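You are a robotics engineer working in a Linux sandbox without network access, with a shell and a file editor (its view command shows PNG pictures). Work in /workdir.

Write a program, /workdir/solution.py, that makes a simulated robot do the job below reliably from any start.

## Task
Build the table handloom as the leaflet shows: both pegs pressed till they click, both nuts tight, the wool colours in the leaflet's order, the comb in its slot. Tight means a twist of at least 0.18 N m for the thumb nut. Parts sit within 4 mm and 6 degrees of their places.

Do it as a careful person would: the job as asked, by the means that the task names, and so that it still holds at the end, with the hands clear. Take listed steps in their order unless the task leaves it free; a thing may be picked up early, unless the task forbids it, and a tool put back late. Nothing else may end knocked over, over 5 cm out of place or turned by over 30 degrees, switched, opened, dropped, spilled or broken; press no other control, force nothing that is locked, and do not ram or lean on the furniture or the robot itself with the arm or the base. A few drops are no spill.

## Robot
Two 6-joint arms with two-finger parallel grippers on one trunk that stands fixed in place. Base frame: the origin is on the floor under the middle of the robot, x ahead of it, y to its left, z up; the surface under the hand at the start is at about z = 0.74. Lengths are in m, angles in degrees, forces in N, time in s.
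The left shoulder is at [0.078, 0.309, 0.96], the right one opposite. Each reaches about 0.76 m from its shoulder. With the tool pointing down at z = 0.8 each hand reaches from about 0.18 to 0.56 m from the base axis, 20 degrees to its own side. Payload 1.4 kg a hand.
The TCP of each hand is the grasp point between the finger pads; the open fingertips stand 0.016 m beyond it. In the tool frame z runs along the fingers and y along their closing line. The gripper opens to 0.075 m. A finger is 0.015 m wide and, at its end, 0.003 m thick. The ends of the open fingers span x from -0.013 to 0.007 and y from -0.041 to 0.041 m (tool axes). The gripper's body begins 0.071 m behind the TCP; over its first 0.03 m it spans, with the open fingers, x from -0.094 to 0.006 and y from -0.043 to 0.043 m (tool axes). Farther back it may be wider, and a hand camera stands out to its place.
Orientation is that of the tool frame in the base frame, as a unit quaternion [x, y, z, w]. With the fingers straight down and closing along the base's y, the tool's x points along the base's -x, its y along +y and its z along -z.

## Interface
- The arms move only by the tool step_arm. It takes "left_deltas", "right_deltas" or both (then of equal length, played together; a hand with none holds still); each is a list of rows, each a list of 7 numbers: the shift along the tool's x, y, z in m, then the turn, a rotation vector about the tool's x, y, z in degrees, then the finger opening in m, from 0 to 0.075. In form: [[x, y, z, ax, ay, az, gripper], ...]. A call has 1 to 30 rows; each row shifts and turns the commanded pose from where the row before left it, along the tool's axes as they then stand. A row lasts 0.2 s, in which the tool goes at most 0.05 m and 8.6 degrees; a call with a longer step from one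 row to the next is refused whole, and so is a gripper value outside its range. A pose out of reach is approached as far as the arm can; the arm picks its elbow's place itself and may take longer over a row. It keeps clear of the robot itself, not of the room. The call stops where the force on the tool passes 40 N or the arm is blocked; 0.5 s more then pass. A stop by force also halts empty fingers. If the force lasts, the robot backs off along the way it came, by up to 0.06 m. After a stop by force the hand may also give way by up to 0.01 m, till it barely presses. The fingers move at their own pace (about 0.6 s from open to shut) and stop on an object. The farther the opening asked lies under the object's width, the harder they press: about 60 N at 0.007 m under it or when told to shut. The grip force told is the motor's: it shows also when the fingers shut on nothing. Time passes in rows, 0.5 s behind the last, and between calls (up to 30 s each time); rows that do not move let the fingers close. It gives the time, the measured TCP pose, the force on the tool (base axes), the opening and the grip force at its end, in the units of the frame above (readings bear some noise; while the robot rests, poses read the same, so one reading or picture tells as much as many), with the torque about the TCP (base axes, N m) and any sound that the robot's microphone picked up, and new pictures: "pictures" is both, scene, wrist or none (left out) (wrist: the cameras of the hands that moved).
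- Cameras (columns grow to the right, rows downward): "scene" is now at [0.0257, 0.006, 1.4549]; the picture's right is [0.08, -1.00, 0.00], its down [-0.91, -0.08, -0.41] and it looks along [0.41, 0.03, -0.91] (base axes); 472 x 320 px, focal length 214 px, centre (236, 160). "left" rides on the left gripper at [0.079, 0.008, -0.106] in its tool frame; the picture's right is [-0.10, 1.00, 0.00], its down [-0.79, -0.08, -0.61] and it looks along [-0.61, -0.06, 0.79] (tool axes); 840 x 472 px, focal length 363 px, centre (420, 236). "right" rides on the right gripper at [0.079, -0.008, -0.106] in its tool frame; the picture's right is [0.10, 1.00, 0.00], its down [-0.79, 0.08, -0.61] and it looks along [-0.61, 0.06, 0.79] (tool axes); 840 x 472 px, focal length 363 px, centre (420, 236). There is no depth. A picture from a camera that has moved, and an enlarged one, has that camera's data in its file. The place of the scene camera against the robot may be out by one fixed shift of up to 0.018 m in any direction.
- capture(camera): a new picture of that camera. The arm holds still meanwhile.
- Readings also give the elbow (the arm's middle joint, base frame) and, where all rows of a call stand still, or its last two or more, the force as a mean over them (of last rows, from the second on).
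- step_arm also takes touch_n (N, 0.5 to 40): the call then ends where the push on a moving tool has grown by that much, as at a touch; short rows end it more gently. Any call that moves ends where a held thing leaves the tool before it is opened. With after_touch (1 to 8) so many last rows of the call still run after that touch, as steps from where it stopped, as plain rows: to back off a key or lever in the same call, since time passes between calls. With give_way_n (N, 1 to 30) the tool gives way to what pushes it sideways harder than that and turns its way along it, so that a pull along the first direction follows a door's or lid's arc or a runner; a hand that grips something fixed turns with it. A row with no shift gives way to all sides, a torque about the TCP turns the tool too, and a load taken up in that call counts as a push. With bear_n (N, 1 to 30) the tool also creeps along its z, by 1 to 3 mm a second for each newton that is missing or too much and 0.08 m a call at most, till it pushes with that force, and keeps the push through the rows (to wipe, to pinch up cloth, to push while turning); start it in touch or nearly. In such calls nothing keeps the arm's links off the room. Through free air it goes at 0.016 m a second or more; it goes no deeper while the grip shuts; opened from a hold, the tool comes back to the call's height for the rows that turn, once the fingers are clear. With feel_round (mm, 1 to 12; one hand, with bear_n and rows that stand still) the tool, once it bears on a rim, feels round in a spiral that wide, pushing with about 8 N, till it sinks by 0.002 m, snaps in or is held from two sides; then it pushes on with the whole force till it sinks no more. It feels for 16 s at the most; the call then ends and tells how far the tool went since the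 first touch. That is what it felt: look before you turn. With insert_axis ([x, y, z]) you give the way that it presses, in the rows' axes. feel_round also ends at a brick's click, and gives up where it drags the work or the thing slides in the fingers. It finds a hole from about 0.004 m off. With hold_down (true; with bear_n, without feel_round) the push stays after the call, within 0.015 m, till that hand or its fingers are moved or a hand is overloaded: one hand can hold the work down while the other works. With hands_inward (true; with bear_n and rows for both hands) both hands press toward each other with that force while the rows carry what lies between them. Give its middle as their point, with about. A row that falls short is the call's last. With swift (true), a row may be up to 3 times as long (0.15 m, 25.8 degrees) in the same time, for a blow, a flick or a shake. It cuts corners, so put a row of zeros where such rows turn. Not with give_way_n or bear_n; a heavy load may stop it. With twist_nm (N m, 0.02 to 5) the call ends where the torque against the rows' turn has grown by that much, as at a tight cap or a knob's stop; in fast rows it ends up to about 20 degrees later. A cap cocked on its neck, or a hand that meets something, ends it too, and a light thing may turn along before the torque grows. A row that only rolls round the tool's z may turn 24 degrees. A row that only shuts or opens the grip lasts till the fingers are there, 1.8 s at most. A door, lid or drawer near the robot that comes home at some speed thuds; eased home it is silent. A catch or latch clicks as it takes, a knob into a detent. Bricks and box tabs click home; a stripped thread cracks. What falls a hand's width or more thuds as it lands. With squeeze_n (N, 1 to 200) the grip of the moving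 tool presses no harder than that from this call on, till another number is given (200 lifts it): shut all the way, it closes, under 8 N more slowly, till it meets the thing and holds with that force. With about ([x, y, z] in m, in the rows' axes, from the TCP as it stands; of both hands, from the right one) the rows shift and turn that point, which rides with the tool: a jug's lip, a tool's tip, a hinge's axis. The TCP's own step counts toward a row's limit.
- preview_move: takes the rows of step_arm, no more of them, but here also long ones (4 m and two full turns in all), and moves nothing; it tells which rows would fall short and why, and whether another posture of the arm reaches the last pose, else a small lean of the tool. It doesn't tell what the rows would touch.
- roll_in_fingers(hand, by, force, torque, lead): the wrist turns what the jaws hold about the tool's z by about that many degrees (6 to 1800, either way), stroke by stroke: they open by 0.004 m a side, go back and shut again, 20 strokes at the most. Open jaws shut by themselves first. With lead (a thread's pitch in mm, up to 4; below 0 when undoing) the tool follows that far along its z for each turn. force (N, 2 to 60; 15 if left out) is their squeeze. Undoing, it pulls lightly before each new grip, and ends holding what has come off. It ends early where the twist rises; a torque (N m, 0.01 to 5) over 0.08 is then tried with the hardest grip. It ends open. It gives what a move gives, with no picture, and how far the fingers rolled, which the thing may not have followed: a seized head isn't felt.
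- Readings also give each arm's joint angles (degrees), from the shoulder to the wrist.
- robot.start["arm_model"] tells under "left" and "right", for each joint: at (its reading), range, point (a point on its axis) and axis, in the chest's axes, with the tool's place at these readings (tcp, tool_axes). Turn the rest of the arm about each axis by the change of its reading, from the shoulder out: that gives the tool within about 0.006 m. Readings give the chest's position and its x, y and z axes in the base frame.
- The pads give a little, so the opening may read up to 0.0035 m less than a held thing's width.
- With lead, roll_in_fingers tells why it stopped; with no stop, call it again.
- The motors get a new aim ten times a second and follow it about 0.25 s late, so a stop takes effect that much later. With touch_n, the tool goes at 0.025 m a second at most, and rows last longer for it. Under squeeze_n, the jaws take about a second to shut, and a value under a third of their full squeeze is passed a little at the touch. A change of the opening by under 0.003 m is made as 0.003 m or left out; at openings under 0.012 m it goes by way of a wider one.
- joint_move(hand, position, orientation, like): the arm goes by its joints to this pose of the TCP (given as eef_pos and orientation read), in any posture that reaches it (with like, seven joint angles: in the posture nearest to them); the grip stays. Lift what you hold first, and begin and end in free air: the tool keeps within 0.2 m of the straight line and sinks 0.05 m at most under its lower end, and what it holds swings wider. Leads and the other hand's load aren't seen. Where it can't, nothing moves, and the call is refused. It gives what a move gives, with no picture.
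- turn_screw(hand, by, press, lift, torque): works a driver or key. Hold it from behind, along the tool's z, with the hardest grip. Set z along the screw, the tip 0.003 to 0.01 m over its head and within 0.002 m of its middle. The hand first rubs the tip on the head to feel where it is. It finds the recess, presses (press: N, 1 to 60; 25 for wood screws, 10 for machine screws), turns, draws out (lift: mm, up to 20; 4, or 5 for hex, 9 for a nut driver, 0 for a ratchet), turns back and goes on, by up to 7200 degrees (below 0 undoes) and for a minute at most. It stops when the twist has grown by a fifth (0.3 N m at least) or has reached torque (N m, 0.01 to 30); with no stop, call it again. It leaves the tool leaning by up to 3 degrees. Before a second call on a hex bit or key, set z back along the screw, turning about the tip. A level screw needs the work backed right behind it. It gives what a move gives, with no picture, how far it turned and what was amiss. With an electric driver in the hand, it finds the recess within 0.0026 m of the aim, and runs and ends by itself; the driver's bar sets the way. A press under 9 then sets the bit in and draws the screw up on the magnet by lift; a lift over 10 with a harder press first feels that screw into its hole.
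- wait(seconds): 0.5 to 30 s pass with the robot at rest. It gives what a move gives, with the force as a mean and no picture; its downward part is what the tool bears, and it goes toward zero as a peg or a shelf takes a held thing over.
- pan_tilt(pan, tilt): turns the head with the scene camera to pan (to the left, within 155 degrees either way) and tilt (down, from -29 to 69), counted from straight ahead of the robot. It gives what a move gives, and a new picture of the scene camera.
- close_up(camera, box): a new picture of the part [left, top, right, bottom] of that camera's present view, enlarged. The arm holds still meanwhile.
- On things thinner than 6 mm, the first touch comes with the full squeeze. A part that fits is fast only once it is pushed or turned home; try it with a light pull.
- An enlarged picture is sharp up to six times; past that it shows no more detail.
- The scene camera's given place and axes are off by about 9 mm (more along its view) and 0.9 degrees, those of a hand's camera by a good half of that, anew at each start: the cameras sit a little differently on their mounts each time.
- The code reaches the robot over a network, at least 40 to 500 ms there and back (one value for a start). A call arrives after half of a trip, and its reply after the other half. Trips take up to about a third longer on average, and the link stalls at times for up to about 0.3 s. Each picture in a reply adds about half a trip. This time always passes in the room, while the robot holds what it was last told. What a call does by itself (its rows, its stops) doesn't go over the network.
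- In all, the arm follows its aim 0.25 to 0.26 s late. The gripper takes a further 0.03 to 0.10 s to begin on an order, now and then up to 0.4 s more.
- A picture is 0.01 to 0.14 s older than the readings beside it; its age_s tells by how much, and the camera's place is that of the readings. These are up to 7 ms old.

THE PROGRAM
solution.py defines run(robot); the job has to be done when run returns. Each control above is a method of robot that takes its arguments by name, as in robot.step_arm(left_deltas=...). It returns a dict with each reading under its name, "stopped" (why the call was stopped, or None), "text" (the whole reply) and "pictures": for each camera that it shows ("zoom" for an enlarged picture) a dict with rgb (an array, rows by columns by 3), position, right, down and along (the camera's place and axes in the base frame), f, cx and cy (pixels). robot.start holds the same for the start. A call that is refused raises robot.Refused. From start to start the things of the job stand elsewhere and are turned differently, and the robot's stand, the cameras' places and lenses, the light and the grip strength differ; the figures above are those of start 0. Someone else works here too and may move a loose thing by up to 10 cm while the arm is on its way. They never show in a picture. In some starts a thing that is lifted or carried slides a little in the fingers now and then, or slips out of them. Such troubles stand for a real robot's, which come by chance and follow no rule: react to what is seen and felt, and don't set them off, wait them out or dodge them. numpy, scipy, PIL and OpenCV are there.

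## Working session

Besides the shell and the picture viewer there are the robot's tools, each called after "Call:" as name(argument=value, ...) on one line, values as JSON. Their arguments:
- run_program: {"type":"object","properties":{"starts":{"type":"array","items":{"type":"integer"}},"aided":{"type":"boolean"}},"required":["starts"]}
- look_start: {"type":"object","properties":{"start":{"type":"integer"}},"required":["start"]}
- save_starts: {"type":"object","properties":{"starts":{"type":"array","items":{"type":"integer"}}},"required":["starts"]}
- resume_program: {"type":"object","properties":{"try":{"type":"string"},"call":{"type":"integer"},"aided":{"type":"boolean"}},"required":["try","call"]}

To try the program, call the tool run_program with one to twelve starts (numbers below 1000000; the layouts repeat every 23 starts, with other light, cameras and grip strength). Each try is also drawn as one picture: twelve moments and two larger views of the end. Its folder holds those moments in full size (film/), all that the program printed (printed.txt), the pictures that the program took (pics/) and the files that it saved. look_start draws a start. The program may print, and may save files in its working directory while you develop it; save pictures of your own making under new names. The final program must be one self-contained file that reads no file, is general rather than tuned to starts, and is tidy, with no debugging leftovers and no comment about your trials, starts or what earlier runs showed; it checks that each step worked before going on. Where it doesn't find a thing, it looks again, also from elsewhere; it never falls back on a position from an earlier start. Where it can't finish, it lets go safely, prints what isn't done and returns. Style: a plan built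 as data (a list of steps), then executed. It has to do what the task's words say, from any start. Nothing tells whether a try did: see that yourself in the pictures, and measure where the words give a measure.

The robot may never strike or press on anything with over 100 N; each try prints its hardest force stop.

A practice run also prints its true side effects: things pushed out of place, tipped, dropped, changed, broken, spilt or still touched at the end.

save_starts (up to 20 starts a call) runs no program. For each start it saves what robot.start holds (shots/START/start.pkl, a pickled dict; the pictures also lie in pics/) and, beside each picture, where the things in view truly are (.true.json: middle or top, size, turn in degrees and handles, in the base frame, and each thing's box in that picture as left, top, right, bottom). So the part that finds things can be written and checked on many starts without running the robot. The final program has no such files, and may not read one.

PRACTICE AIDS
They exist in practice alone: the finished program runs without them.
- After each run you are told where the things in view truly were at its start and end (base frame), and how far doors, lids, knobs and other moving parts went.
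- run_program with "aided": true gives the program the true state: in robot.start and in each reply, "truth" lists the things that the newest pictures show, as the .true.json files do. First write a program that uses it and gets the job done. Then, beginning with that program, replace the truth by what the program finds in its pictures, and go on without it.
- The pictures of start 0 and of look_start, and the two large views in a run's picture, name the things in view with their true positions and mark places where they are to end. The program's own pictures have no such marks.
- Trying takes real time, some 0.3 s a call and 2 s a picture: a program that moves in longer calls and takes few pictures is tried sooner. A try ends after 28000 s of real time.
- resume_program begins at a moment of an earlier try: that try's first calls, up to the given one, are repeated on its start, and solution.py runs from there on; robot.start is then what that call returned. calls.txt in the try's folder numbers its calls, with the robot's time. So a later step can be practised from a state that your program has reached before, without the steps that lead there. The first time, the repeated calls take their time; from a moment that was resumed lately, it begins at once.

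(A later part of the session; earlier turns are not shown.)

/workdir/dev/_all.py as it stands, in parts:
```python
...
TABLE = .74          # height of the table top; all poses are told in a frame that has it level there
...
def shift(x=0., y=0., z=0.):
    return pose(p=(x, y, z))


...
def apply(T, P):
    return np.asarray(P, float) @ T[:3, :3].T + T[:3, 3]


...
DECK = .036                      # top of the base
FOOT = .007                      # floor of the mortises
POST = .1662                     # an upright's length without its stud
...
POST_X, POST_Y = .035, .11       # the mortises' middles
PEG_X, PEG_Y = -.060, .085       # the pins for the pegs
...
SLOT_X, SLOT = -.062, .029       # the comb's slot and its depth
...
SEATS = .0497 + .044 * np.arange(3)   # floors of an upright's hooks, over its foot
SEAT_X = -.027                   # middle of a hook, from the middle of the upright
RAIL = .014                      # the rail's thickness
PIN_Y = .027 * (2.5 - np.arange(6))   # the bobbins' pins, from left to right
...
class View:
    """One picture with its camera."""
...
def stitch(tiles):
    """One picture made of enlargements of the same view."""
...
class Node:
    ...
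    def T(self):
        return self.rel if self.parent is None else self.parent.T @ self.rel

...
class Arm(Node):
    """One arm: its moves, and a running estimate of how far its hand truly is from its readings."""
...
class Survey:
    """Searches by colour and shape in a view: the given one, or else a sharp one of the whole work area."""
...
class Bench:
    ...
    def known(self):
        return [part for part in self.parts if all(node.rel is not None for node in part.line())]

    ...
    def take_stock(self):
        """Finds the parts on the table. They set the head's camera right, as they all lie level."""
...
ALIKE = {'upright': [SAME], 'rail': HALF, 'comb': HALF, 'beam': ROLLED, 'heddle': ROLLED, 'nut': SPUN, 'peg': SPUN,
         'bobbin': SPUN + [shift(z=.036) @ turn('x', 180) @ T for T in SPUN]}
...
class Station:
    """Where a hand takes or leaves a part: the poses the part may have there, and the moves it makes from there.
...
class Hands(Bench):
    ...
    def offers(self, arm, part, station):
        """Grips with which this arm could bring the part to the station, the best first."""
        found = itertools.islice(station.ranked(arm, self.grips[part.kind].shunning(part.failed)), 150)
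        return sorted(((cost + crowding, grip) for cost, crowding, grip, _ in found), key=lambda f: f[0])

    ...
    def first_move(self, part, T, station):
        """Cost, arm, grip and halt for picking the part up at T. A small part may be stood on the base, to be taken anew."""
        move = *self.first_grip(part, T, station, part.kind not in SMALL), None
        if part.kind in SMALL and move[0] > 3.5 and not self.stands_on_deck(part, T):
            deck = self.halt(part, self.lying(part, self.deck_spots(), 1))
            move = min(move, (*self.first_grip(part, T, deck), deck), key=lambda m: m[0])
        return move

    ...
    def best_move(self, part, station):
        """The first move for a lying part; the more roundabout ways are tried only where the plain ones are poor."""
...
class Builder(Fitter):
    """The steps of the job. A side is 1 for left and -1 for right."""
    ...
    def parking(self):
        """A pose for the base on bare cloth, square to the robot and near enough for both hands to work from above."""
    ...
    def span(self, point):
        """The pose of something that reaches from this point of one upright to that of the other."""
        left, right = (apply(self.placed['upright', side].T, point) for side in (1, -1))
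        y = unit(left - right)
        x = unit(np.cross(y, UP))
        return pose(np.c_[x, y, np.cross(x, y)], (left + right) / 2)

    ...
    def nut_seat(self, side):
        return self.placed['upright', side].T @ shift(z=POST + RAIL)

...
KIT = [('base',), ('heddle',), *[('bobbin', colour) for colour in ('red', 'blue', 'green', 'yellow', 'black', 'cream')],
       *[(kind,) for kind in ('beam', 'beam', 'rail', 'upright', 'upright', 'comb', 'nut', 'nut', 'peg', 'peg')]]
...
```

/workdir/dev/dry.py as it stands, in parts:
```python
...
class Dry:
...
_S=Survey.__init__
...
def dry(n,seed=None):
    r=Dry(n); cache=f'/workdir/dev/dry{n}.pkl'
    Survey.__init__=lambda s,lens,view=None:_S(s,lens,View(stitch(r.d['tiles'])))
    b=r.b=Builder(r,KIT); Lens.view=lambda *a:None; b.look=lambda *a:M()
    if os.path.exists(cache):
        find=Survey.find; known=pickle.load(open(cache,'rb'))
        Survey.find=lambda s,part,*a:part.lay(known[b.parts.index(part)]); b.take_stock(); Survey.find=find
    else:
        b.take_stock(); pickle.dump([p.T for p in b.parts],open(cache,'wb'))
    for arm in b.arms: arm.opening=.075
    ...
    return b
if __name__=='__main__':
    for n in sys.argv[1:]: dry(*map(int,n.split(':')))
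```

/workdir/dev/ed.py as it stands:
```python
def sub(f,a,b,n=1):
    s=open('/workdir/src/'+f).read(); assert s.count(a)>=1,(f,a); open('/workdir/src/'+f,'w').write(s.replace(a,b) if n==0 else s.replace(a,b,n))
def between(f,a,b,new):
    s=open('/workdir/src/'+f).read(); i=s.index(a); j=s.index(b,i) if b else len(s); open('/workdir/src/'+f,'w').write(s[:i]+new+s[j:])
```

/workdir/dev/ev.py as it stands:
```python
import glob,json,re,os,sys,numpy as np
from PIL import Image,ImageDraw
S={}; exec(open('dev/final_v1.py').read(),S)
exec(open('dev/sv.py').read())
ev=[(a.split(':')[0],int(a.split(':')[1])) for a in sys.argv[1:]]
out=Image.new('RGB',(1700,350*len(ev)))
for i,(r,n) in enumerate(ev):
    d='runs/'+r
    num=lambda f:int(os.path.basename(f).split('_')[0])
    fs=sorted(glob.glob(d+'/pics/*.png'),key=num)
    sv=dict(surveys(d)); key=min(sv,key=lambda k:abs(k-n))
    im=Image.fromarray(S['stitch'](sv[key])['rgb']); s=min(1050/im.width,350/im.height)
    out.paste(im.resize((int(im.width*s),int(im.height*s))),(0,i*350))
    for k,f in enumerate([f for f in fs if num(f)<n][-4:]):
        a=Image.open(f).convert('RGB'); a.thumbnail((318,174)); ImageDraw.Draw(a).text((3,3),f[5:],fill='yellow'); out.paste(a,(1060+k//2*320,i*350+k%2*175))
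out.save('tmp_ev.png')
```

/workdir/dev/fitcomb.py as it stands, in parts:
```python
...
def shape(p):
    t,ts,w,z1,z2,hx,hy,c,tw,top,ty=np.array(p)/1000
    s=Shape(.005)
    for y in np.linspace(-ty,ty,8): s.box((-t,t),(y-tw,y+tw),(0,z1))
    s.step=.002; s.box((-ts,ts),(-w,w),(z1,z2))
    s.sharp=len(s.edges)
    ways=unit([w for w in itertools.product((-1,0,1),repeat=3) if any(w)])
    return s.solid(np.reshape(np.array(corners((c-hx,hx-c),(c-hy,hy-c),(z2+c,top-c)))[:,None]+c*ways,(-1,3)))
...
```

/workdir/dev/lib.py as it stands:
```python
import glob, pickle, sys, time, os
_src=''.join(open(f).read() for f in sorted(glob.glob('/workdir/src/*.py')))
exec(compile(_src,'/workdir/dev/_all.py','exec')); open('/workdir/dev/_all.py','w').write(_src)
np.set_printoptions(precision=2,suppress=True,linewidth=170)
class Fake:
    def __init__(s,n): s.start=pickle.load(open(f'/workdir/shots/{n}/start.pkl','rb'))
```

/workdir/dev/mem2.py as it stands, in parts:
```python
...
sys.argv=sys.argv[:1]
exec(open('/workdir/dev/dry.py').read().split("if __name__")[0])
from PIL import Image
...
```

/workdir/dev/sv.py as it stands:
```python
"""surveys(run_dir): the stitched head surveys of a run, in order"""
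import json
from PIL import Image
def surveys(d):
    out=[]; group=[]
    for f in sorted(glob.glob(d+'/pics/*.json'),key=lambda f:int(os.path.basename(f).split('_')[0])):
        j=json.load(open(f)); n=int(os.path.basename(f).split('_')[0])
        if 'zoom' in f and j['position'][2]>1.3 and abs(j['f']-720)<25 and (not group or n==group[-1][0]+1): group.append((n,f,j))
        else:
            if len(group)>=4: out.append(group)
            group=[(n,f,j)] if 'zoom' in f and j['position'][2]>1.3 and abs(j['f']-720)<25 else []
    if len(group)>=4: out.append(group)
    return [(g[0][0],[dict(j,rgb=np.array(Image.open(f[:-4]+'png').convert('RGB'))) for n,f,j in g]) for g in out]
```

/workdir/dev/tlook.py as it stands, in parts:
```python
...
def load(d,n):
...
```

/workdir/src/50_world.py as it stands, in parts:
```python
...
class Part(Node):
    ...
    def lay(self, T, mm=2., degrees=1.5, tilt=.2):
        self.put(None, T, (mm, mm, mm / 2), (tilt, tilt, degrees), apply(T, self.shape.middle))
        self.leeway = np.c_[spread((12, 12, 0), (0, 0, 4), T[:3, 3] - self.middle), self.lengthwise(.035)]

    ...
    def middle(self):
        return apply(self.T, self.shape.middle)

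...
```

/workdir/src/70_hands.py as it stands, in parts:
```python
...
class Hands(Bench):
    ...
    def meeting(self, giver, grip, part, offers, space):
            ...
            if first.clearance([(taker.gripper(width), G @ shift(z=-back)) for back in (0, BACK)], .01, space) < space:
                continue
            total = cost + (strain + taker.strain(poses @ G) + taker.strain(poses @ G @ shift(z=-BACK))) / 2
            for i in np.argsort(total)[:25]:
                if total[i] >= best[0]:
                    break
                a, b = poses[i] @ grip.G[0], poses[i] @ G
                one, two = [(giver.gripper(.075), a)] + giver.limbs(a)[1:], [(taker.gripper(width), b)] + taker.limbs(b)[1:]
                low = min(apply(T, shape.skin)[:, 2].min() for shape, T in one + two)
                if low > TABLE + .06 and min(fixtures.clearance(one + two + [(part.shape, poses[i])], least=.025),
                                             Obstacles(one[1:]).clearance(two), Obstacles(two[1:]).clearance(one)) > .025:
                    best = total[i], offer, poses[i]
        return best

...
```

View /workdir/tmp_ends.png

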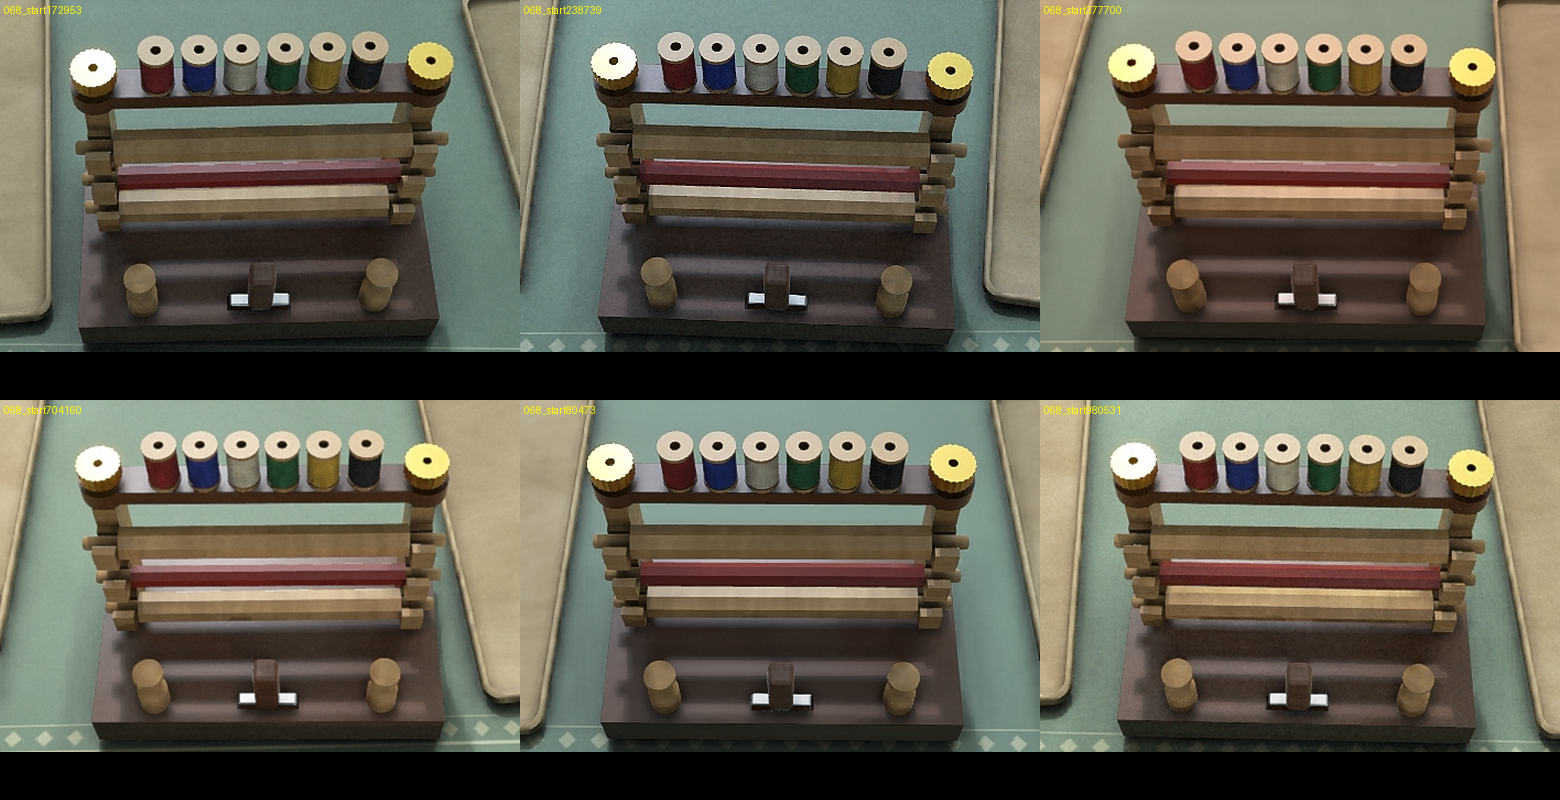

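```bash
cd /workdir && python dev/ev.py 068_start80473:109 068_start80473:133 068_start80473:491 068_start80473:695 && mv tmp_ev.png tmp_ev1.png && python dev/ev.py 068_start80473:1397 068_start80473:1596 068_start80473:1604 068_start80473:1620 && mv tmp_ev.png tmp_ev2.png && python dev/ev.py 068_start238739:755 068_start238739:1500 068_start704160:461 && mv tmp_ev.png tmp_ev3.png; sed -n 1490,1590p runs/068_start80473/calls.txt | awk '{printf "%s:%s:%s  ", $1,$2,$4}'
```

```text
1490:2318.2:preview_move  1491:2319.1:step_arm  1492:2319.3:close_up  1493:2319.7:capture  1494:2320.0:close_up  1495:2321.9:step_arm  1496:2322.8:step_arm  1497:2323.0:close_up  1498:2323.4:capture  1499:2323.7:close_up  1500:2324.8:close_up  1501:2325.1:capture  1502:2325.4:close_up  1503:2327.3:step_arm  1504:2328.3:step_arm  1505:2328.5:close_up  1506:2328.8:capture  1507:2329.2:close_up  1508:2331.7:step_arm  1509:2331.9:close_up  1510:2332.3:capture  1511:2332.6:close_up  1512:2334.8:step_arm  1513:2336.1:step_arm  1514:2336.3:close_up  1515:2336.6:capture  1516:2336.9:close_up  1517:2338.8:step_arm  1518:2340.3:step_arm  1519:2341.8:step_arm  1520:2342.0:close_up  1521:2342.4:capture  1522:2342.7:close_up  1523:2346.1:step_arm  1524:2347.1:step_arm  1525:2347.6:preview_move  1526:2354.3:step_arm  1527:2361.1:step_arm  1528:2361.3:preview_move  1529:2368.1:step_arm  1530:2370.5:step_arm  1531:2370.7:close_up  1532:2371.0:close_up  1533:2371.3:close_up  1534:2371.6:close_up  1535:2371.9:close_up  1536:2372.2:close_up  1537:2376.6:step_arm  1538:2377.6:step_arm  1539:2377.8:close_up  1540:2378.1:close_up  1541:2378.4:close_up  1542:2378.7:close_up  1543:2379.0:close_up  1544:2379.5:close_up  1545:2383.0:step_arm  1546:2383.9:step_arm  1547:2384.1:close_up  1548:2384.4:close_up  1549:2384.7:close_up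  1550:2385.0:close_up  1551:2385.3:close_up  1552:2385.6:close_up  1553:2388.5:step_arm  1554:2389.5:step_arm  1555:2389.7:close_up  1556:2390.0:close_up  1557:2390.3:close_up  1558:2390.6:close_up  1559:2390.9:close_up  1560:2391.2:close_up  1561:2397.5:preview_move  1562:2403.4:step_arm  1563:2404.3:step_arm  1564:2405.2:step_arm  1565:2405.4:capture  1566:2405.8:close_up  1567:2407.5:step_arm  1568:2407.7:capture  1569:2408.7:step_arm  1570:2410.1:step_arm  1571:2411.0:step_arm  1572:2411.9:step_arm  1573:2413.4:step_arm  1574:2414.9:step_arm  1575:2415.2:capture  1576:2416.2:preview_move  1577:2422.1:step_arm  1578:2424.5:preview_move  1579:2431.2:step_arm  1580:2438.1:step_arm  1581:2440.8:step_arm  1582:2441.7:step_arm  1583:2441.9:capture  1584:2442.2:capture  1585:2442.6:close_up  1586:2444.8:step_arm  1587:2445.0:capture  1588:2445.3:capture  1589:2447.0:step_arm  1590:2448.3:step_arm  
```

View /workdir/tmp_ev1.png

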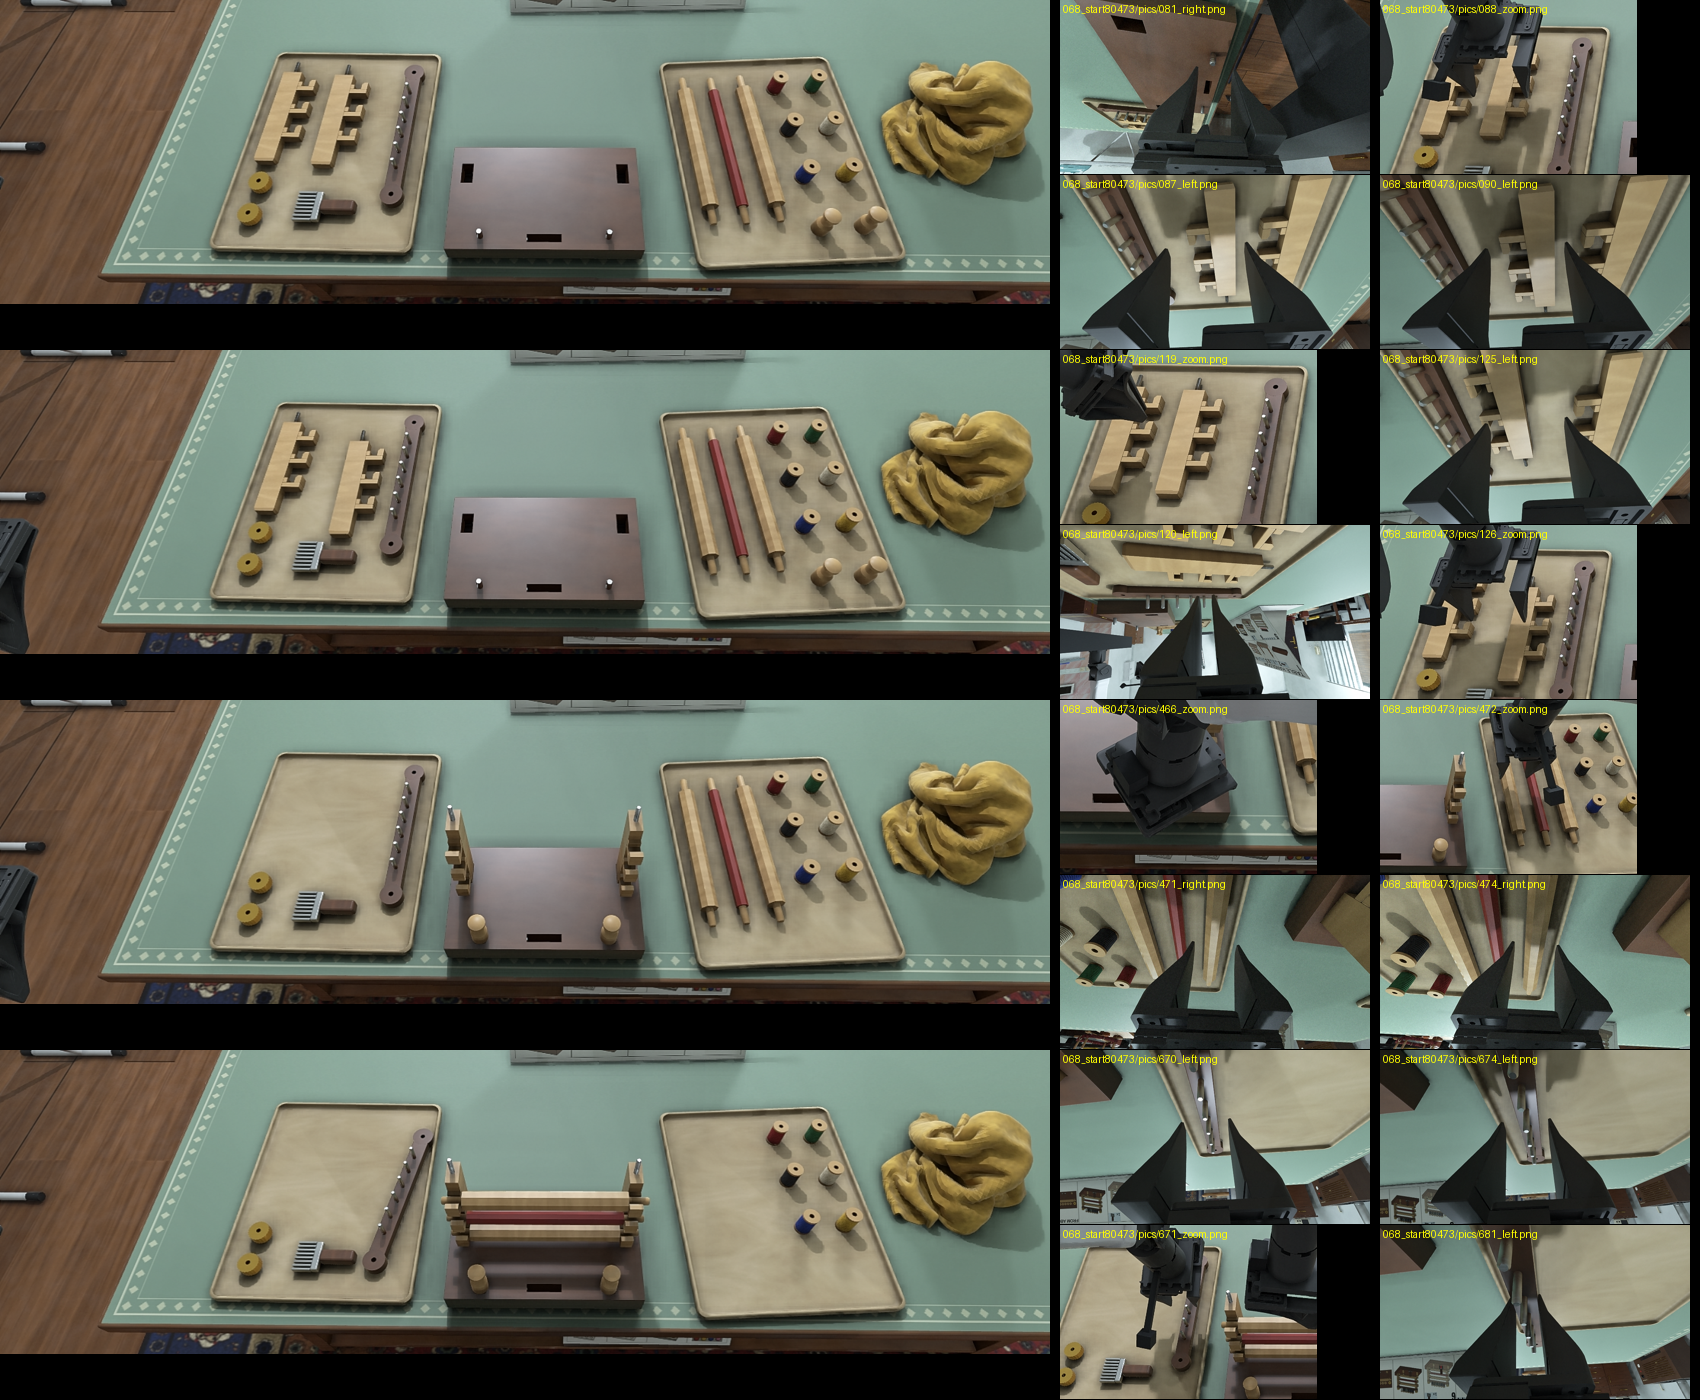

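View /workdir/tmp_ev2.png

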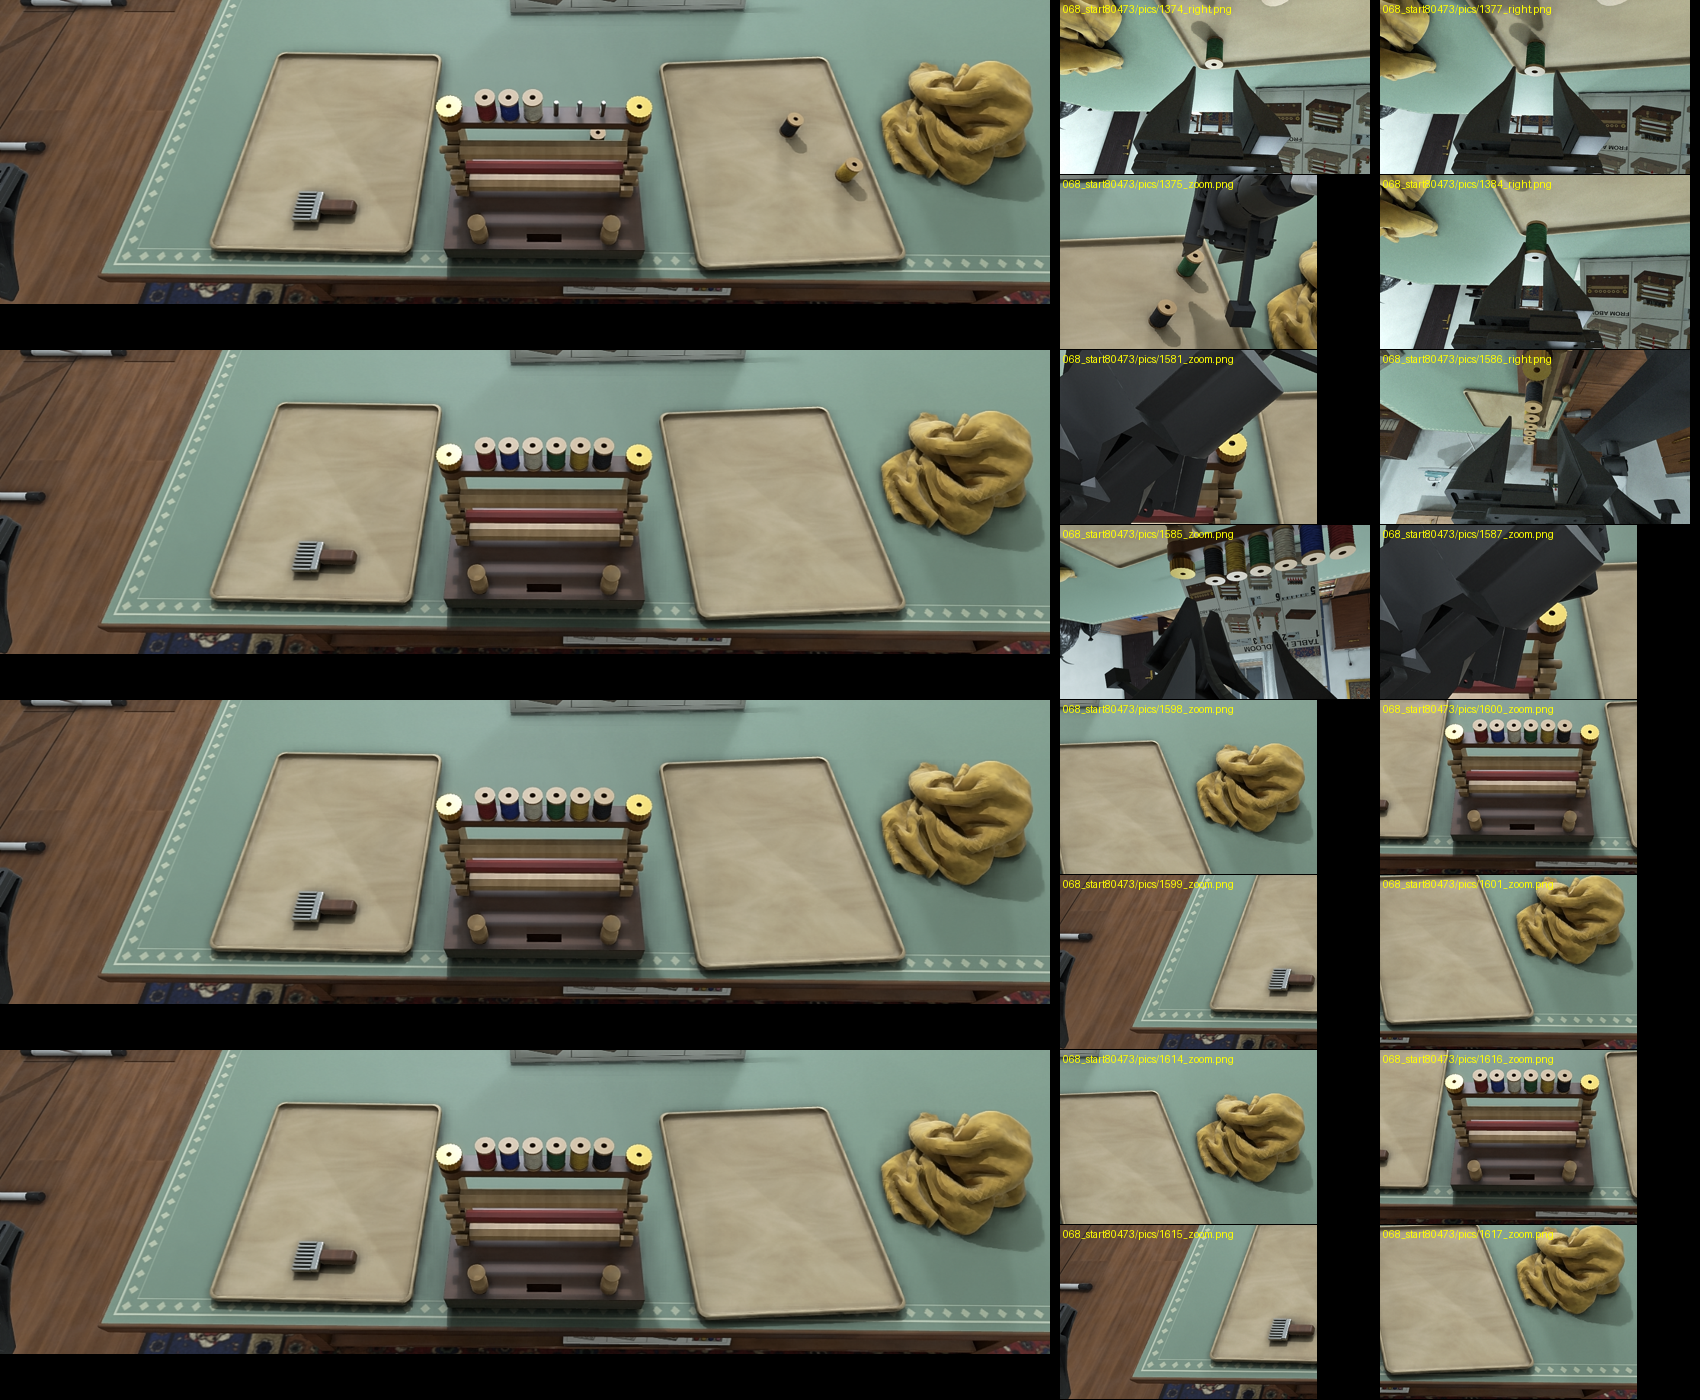

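View /workdir/tmp_ev3.png

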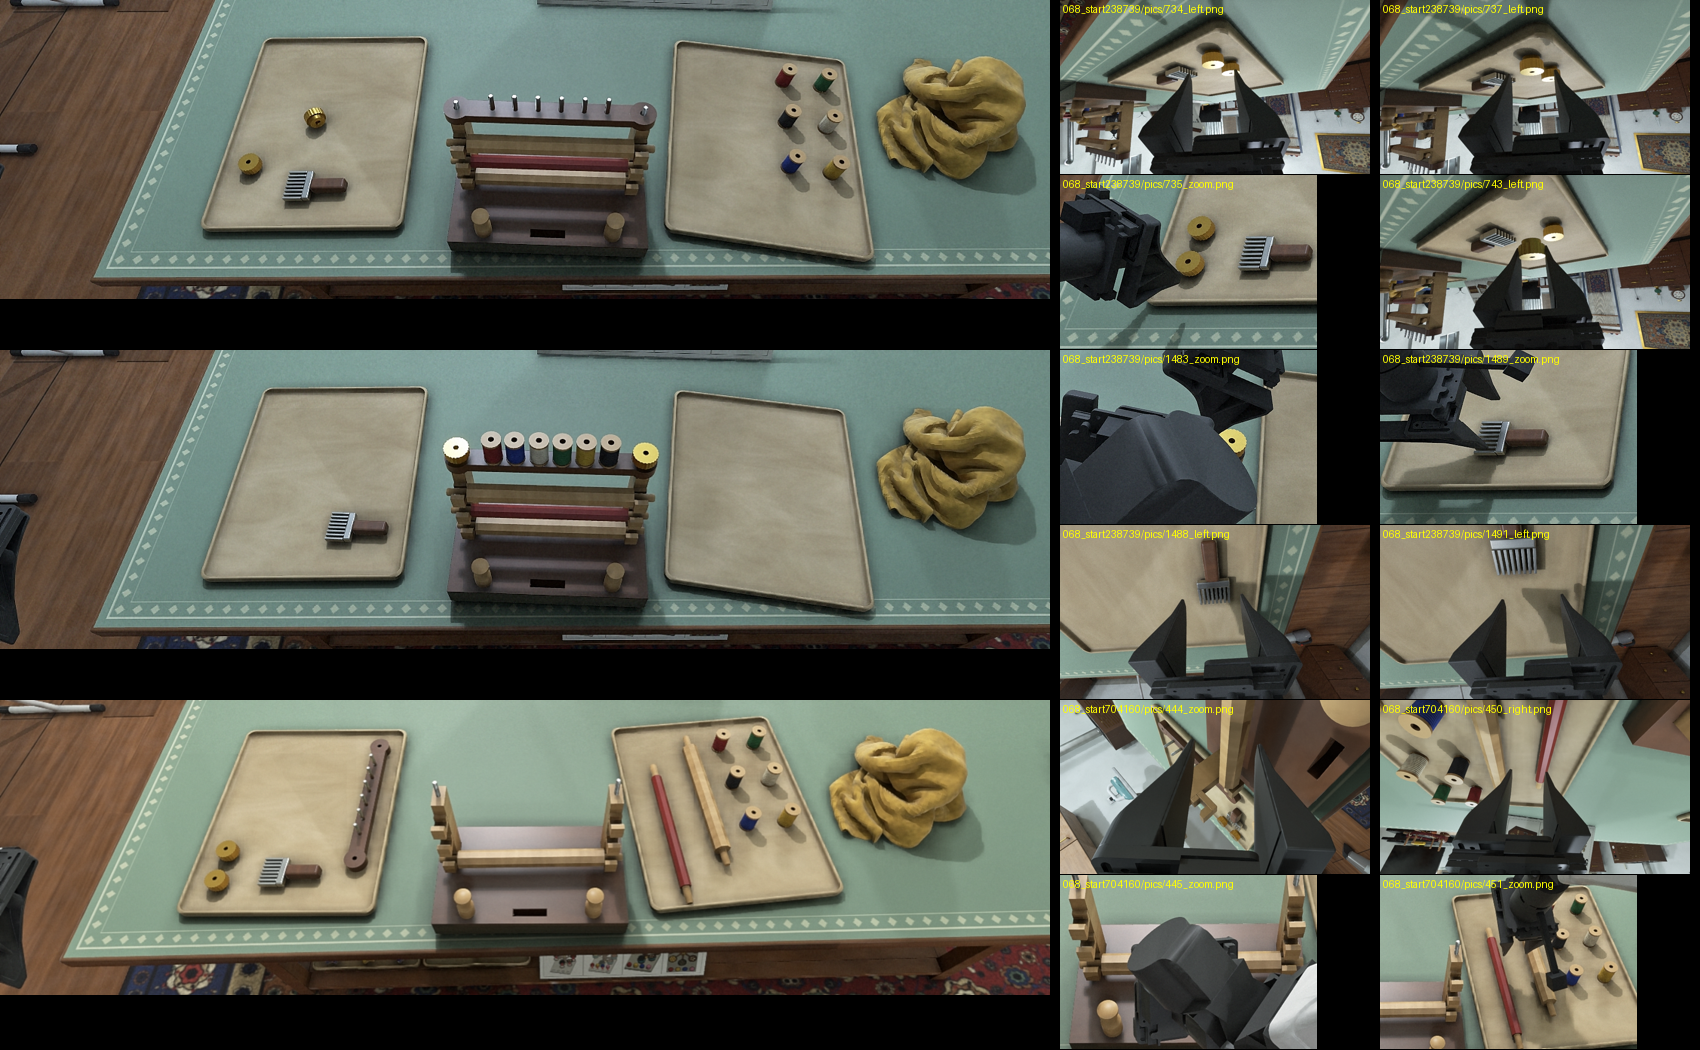

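```bash
cd /workdir && cat > dev/comb.py <<'E'
import sys
args=sys.argv[1:]; sys.argv=sys.argv[:1]
exec(open('/workdir/dev/dry.py').read().split("if __name__")[0])
def scene(n,x,y,comb):
    r=Dry(n); Survey.__init__=lambda s,lens,view=None:_S(s,lens,View(stitch(r.d['tiles'])))
    b=r.b=Builder(r,KIT); known=pickle.load(open(f'/workdir/dev/dry{n}.pkl','rb'))
    Survey.find=lambda s,part,*a:part.lay(known[b.parts.index(part)]); b.take_stock()
    b.base.lay(shift(x,y,TABLE)); by=lambda k:[p for p in b.parts if p.kind==k]
    def put(p,T,name): p.put(b.base,T,0,0); p.fitted=True; b.placed[name]=p
    for p,s in zip(by('upright'),(1,-1)): put(p,b.base.T@shift(POST_X,s*POST_Y,FOOT),('upright',s))
    for p,s in zip(by('peg'),(1,-1)): put(p,b.base.T@shift(PEG_X,s*PEG_Y,DECK),('peg',s))
    for p,l in zip(by('beam')+by('heddle'),(0,2,1)): put(p,b.span((SEAT_X,0,SEATS[l]+.005)),('rod',l))
    put(by('rail')[0],b.span((0,0,POST)),('rail',0))
    for p,s in zip(by('nut'),(1,-1)): put(p,b.nut_seat(s),('nut',s))
    for i,p in enumerate(by('bobbin')): put(p,b.placed['rail',0].T@shift(0,PIN_Y[i],RAIL),('bobbin',i))
    c=by('comb')[0]; c.lay(shift(*(np.array(comb)-c.middle[:2]),0)@c.T)
    st=Station(b,c,[b.base.T@shift(SLOT_X,0,DECK-SLOT)@T for T in ALIKE['comb']],[shift(0,0,SLOT+.018)],.012,1.)
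    return b,c,st
if __name__=='__main__':
  for a in args:
    x,y=map(float,a.split(',')); b,c,st=scene(3,x,y,(x-.009,y+.31)); t=time.time()
    of=[b.offers(arm,c,st) for arm in b.arms]; res=[]
    for k in range(6):
        b.troubles=k; m=b.first_move(c,c.T,st); res.append('%.1f'%m[0])
    print(a,'edge %.3f'%b.edge,'offers',[(len(o),round(o[0][0],1) if o else None) for o in of],'first moves',res,'%ds'%(time.time()-t),flush=True)
E
(timeout 280 python dev/comb.py .375,.013 .359,.013 .345,.013 > dev/c1.txt 2>&1 &) ; timeout 280 python dev/comb.py .35,.013 .335,.013 .325,.013 > dev/c2.txt 2>&1; sleep 5; cat dev/c1.txt dev/c2.txt
```

```text
.375,.013 edge 0.310 offers [(94, np.float64(0.1)), (92, np.float64(0.1))] first moves ['2.1', '2.0', '2.1', '2.1', '2.2', '2.2'] 24s
.359,.013 edge 0.310 offers [(94, np.float64(0.1)), (88, np.float64(0.1))] first moves ['2.1', '2.1', '2.1', '2.1', '2.2', '2.2'] 27s
.35,.013 edge 0.310 offers [(92, np.float64(0.1)), (88, np.float64(0.1))] first moves ['2.1', '2.1', '2.1', '2.1', '2.2', '2.1'] 25s
.335,.013 edge 0.310 offers [(98, np.float64(0.1)), (88, np.float64(0.0))] first moves ['2.0', '2.0', '2.0', '2.1', '2.0', '2.0'] 19s
.325,.013 edge 0.310 offers [(98, np.float64(0.1)), (90, np.float64(0.0))] first moves ['2.0', '2.0', '1.9', '2.1', '2.0', '2.0'] 18s
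```

```bash
cd /workdir && cat dev/sv.py; cat > dev/comb2.py <<'E'
import sys
seeds=range(*map(int,sys.argv[1:3])); sys.argv=sys.argv[:1]
exec(open('/workdir/dev/comb.py').read().split("if __name__=='__main__':\n  for")[0])
import json,re,traceback
from PIL import Image
exec(open('dev/sv.py').read())
d='runs/068_start80473'; sv=dict(surveys(d))
r=Dry(3); full=json.load(open(sorted(glob.glob(d+'/pics/*scene.json'))[-1])); full['rgb']=np.array(Image.open(sorted(glob.glob(d+'/pics/*scene.png'))[-1]).convert('RGB'))
r.d=dict(full=full,tiles=sv[min(sv)])
Survey.__init__=lambda s,lens,view=None:_S(s,lens,View(stitch(r.d['tiles'])))
b=r.b=Builder(r,KIT); b.take_stock(); by=lambda k:[p for p in b.parts if p.kind==k]; c=by('comb')[0]
print('edge',b.edge,'base',b.base.middle,'comb',c.middle,'parking',b.parking()[:3,3],flush=True)
b.base.lay(shift(*(b.base.middle[:2]+(.359-.533,-.004)),TABLE))
def put(p,T,name): p.put(b.base,T,0,0); p.fitted=True; b.placed[name]=p
for p,s in zip(by('upright'),(1,-1)): put(p,b.base.T@shift(POST_X,s*POST_Y,FOOT),('upright',s))
for p,s in zip(by('peg'),(1,-1)): put(p,b.base.T@shift(PEG_X,s*PEG_Y,DECK),('peg',s))
for p,l in zip(by('beam')+by('heddle'),(0,2,1)): put(p,b.span((SEAT_X,0,SEATS[l]+.005)),('rod',l))
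put(by('rail')[0],b.span((0,0,POST)),('rail',0))
for p,s in zip(by('nut'),(1,-1)): put(p,b.nut_seat(s),('nut',s))
for i,p in enumerate(by('bobbin')): put(p,b.placed['rail',0].T@shift(0,PIN_Y[i],RAIL),('bobbin',i))
for k in seeds:
    g=np.random.default_rng(k)
    for arm in b.arms: arm.bias=g.normal(size=18)*Arm.SPREAD*(k>0)
    st=Station(b,c,[b.base.T@shift(SLOT_X,0,DECK-SLOT)@T for T in ALIKE['comb']],[shift(0,0,SLOT+.018)],.012,1.)
    b.troubles=5+k%5; t=time.time()
    try: m=b.best_move(c,st); print(k,'%.1f'%m[0],m[1] and m[1].side,bool(m[3]),[len(b.offers(a,c,st)) for a in b.arms],'%.1fs'%(time.time()-t),flush=True)
    except Exception: print(k,traceback.format_exc()[-600:],flush=True)
E
(timeout 200 python dev/comb2.py 0 20 > dev/c1.txt 2>&1 &) ; timeout 200 python dev/comb2.py 20 40 > dev/c2.txt 2>&1; sleep 8; paste dev/c1.txt dev/c2.txt | cut -c1-220
```

```text
"""surveys(run_dir): the stitched head surveys of a run, in order"""
import json
from PIL import Image
def surveys(d):
    out=[]; group=[]
    for f in sorted(glob.glob(d+'/pics/*.json'),key=lambda f:int(os.path.basename(f).split('_')[0])):
        j=json.load(open(f)); n=int(os.path.basename(f).split('_')[0])
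        if 'zoom' in f and j['position'][2]>1.3 and abs(j['f']-720)<25 and (not group or n==group[-1][0]+1): group.append((n,f,j))
        else:
            if len(group)>=4: out.append(group)
            group=[(n,f,j)] if 'zoom' in f and j['position'][2]>1.3 and abs(j['f']-720)<25 else []
    if len(group)>=4: out.append(group)
    return [(g[0][0],[dict(j,rgb=np.array(Image.open(f[:-4]+'png').convert('RGB'))) for n,f,j in g]) for g in out]
edge 0.275 base [0.55 0.   0.77] comb [0.37 0.31 0.75] parking [0.38 0.   0.74]	edge 0.275 base [0.55 0.   0.77] comb [0.37 0.31 0.75] parking [0.38 0.   0.74]
0 2.2 left False [92, 92] 6.2s	20 2.1 left False [92, 92] 5.6s
1 2.1 left False [92, 80] 5.0s	21 2.1 left False [98, 92] 4.2s
2 2.0 left False [100, 104] 5.4s	22 2.1 left False [94, 92] 5.0s
3 2.1 left False [98, 100] 5.8s	23 2.1 left False [100, 94] 5.3s
4 2.1 left False [84, 92] 5.6s	24 2.2 left False [94, 104] 6.0s
5  in SMALL else .008)[0]	25  in SMALL else .008)[0]
                             ~~~~~~~~~~~~^^^^^^^^^^^^^^^^^^^^^^^^^^^^^^^^^^^^^^^^^^^^^^^^^^^^^^^^^^^^^^^	                             ~~~~~~~~~~~~^^^^^^^^^^^^^^^^^^^^^^^^^^^^^^^^^^^^^^^^^^^^^^^^^^^^^^^^^^^^^^^
  File "/workdir/dev/_all.py", line 1800, in meeting	  File "/workdir/dev/_all.py", line 1800, in meeting
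    Obstacles(one[1:]).clearance(two), Obstacles(two[1:]).clearance(one)) > .025:	    Obstacles(one[1:]).clearance(two), Obstacles(two[1:]).clearance(one)) > .025:
    ~~~~~~~~~~~~~~~~~~~~~~~~~~~~^^^^^	    ~~~~~~~~~~~~~~~~~~~~~~~~~~~~^^^^^
  File "/workdir/dev/_all.py", line 1202, in clearance	  File "/workdir/dev/_all.py", line 1202, in clearance
    apart = np.linalg.norm(self.middles - apply(T, shape.middle), axis=1) - self.radii - shape.radius	    apart = np.linalg.norm(self.middles - apply(T, shape.middle), axis=1) - self.radii - shape.radius
                           ~~~~~~~~~~~~~^~~~~~~~~~~~~~~~~~~~~~~~	                           ~~~~~~~~~~~~~^~~~~~~~~~~~~~~~~~~~~~~~
ValueError: operands could not be broadcast together with shapes (0,) (3,) 	ValueError: operands could not be broadcast together with shapes (0,) (3,) 
	
6  in SMALL else .008)[0]	26 2.1 left False [104, 104] 5.5s
                             ~~~~~~~~~~~~^^^^^^^^^^^^^^^^^^^^^^^^^^^^^^^^^^^^^^^^^^^^^^^^^^^^^^^^^^^^^^^	27 2.1 left False [80, 90] 5.5s
  File "/workdir/dev/_all.py", line 1800, in meeting	28                   ~~~~~~~~~~~~^^^^^^^^^^^^^^^^^^^^^^^^^^^^^^^^^^^^^^^^^^^^^^^^^^^^^^^^^^^^^^^
    Obstacles(one[1:]).clearance(two), Obstacles(two[1:]).clearance(one)) > .025:	  File "/workdir/dev/_all.py", line 1800, in meeting
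    ~~~~~~~~~~~~~~~~~~~~~~~~~~~~^^^^^	    Obstacles(one[1:]).clearance(two), Obstacles(two[1:]).clearance(one)) > .025:
  File "/workdir/dev/_all.py", line 1202, in clearance	                                       ~~~~~~~~~~~~~~~~~~~~~~~~~~~~^^^^^
    apart = np.linalg.norm(self.middles - apply(T, shape.middle), axis=1) - self.radii - shape.radius	  File "/workdir/dev/_all.py", line 1202, in clearance
                           ~~~~~~~~~~~~~^~~~~~~~~~~~~~~~~~~~~~~~	    apart = np.linalg.norm(self.middles - apply(T, shape.middle), axis=1) - self.radii - shape.radius
ValueError: operands could not be broadcast together with shapes (0,) (3,) 	                           ~~~~~~~~~~~~~^~~~~~~~~~~~~~~~~~~~~~~~
	ValueError: operands could not be broadcast together with shapes (0,) (3,) 
7 2.1 left False [88, 92] 5.2s	
8 2.1 left False [92, 92] 5.5s	29 2.2 left False [92, 84] 6.2s
9 2.2 left False [92, 104] 5.6s	30 2.2 left False [86, 82] 6.0s
10 2.2 left False [100, 90] 5.8s	31                   ~~~~~~~~~~~~^^^^^^^^^^^^^^^^^^^^^^^^^^^^^^^^^^^^^^^^^^^^^^^^^^^^^^^^^^^^^^^
11 2.1 left False [92, 86] 5.3s	  File "/workdir/dev/_all.py", line 1800, in meeting
12 2.1 left False [104, 92] 5.2s	    Obstacles(one[1:]).clearance(two), Obstacles(two[1:]).clearance(one)) > .025:
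13 2.2 left False [102, 88] 5.3s	                                       ~~~~~~~~~~~~~~~~~~~~~~~~~~~~^^^^^
14                   ~~~~~~~~~~~~^^^^^^^^^^^^^^^^^^^^^^^^^^^^^^^^^^^^^^^^^^^^^^^^^^^^^^^^^^^^^^^	  File "/workdir/dev/_all.py", line 1202, in clearance
  File "/workdir/dev/_all.py", line 1800, in meeting	    apart = np.linalg.norm(self.middles - apply(T, shape.middle), axis=1) - self.radii - shape.radius
    Obstacles(one[1:]).clearance(two), Obstacles(two[1:]).clearance(one)) > .025:	                           ~~~~~~~~~~~~~^~~~~~~~~~~~~~~~~~~~~~~~
                                       ~~~~~~~~~~~~~~~~~~~~~~~~~~~~^^^^^	ValueError: operands could not be broadcast together with shapes (0,) (3,) 
  File "/workdir/dev/_all.py", line 1202, in clearance	
    apart = np.linalg.norm(self.middles - apply(T, shape.middle), axis=1) - self.radii - shape.radius	32 2.2 left False [82, 92] 5.5s
                           ~~~~~~~~~~~~~^~~~~~~~~~~~~~~~~~~~~~~~	33 2.1 left False [92, 100] 6.4s
ValueError: operands could not be broadcast together with shapes (0,) (3,) 	34 2.2 left False [92, 102] 6.0s
	35                   ~~~~~~~~~~~~^^^^^^^^^^^^^^^^^^^^^^^^^^^^^^^^^^^^^^^^^^^^^^^^^^^^^^^^^^^^^^^
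15 2.1 left False [92, 100] 5.7s	  File "/workdir/dev/_all.py", line 1800, in meeting
16 2.1 left False [92, 102] 5.2s	    Obstacles(one[1:]).clearance(two), Obstacles(two[1:]).clearance(one)) > .025:
17 2.2 left False [82, 80] 4.5s	                                       ~~~~~~~~~~~~~~~~~~~~~~~~~~~~^^^^^
18 2.1 left False [104, 92] 4.4s	  File "/workdir/dev/_all.py", line 1202, in clearance
19 2.2 left False [98, 90] 5.0s	    apart = np.linalg.norm(self.middles - apply(T, shape.middle), axis=1) - self.radii - shape.radius
	                           ~~~~~~~~~~~~~^~~~~~~~~~~~~~~~~~~~~~~~
	ValueError: operands could not be broadcast together with shapes (0,) (3,) 
	
	36 2.1 left False [94, 92] 5.4s
	37 2.1 left False [96, 92] 4.8s
	38                   ~~~~~~~~~~~~^^^^^^^^^^^^^^^^^^^^^^^^^^^^^^^^^^^^^^^^^^^^^^^^^^^^^^^^^^^^^^^
	  File "/workdir/dev/_all.py", line 1800, in meeting
	    Obstacles(one[1:]).clearance(two), Obstacles(two[1:]).clearance(one)) > .025:
	                                       ~~~~~~~~~~~~~~~~~~~~~~~~~~~~^^^^^
	  File "/workdir/dev/_all.py", line 1202, in clearance
	    apart = np.linalg.norm(self.middles - apply(T, shape.middle), axis=1) - self.radii - shape.radius
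	                           ~~~~~~~~~~~~~^~~~~~~~~~~~~~~~~~~~~~~~
	ValueError: operands could not be broadcast together with shapes (0,) (3,) 
	
	39 2.1 left False [92, 92] 5.9s
```

```bash
cd /workdir && python - <<'E'
exec(open('/workdir/dev/ed.py').read())
sub('70_hands.py','''                low = min(apply(T, shape.skin)[:, 2].min() for shape, T in one + two)
''','''                if not (one[1:] and two[1:]):   # at the very end of an arm's reach
                    continue
                low = min(apply(T, shape.skin)[:, 2].min() for shape, T in one + two)
''')
E
cat > dev/fuzz.py <<'E'
import sys
args=sys.argv[1:]; sys.argv=sys.argv[:1]
exec(open('/workdir/dev/dry.py').read().split("if __name__")[0])
ts=Builder.take_stock
for a in args:
    n,k=map(int,a.split(':'))
    def stock(b):
        ts(b); g=np.random.default_rng(k)
        for arm in b.arms: arm.bias=g.normal(size=18)*Arm.SPREAD
    Builder.take_stock=stock
    try: dry(n)
    except Exception: print(a,'EXC',traceback.format_exc()[-900:],flush=True)
E
sed -i 's/^seeds=range(\*map(int,sys.argv\[1:3\]))/seeds=list(map(int,sys.argv[1:]))/' dev/comb2.py
(timeout 100 python dev/comb2.py 5 6 14 25 > dev/c1.txt 2>&1; timeout 440 python dev/fuzz.py 0:5 2:6 4:14 6:25 8:1 10:2 > dev/f1.txt 2>&1; touch dev/f1.done) &
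timeout 100 python dev/comb2.py 28 31 35 38 > dev/c2.txt 2>&1; timeout 440 python dev/fuzz.py 1:28 3:31 5:35 7:38 9:3 11:4 > dev/f2.txt 2>&1; wait; cat dev/c1.txt dev/c2.txt; for f in dev/f1.txt dev/f2.txt; do grep -E -A12 'EXC' $f; grep -E 'FAILED' $f; grep -oE '^[0-9]+ [0-9]+s|BAD[0-9]+|com:.*' $f | tr '\n' ' '; echo; done
```

```text
edge 0.275 base [0.55 0.   0.77] comb [0.37 0.31 0.75] parking [0.38 0.   0.74]
5 2.2 left False [104, 92] 5.3s
6 2.1 left False [100, 92] 6.3s
14 2.1 left False [100, 104] 6.8s
25 2.1 left False [112, 92] 5.3s
edge 0.275 base [0.55 0.   0.77] comb [0.37 0.31 0.75] parking [0.38 0.   0.74]
28 2.1 left False [106, 106] 5.7s
31 2.1 left False [94, 100] 5.0s
35 2.2 left False [92, 102] 5.1s
38 2.1 left False [92, 104] 6.4s
0 63s com:l9 <r 3s 53> r72 @0 w37(12s) 2 62s com:l9 r72 <r 3s 60> @0 w37(13s) 4 61s com:l0 r76 @0 w38 6 51s com:l0 r66 @9 w37 8 64s com:l0 r93 <r 3s 53> @19 w37 10 47s com:l0 r76 @0 w37 
1 65s BAD18 BAD4 com:l0 r78 <r 3s 57> @0 w37 3 54s com:l0 r78 @0 w37 5 57s com:l0 r78 @0 w38 7 48s com:l0 r76 @0 w38 9 57s com:l0 r76 @0 w37 11 64s com:l0 r93 @20 <l 3s 60> w31 
```

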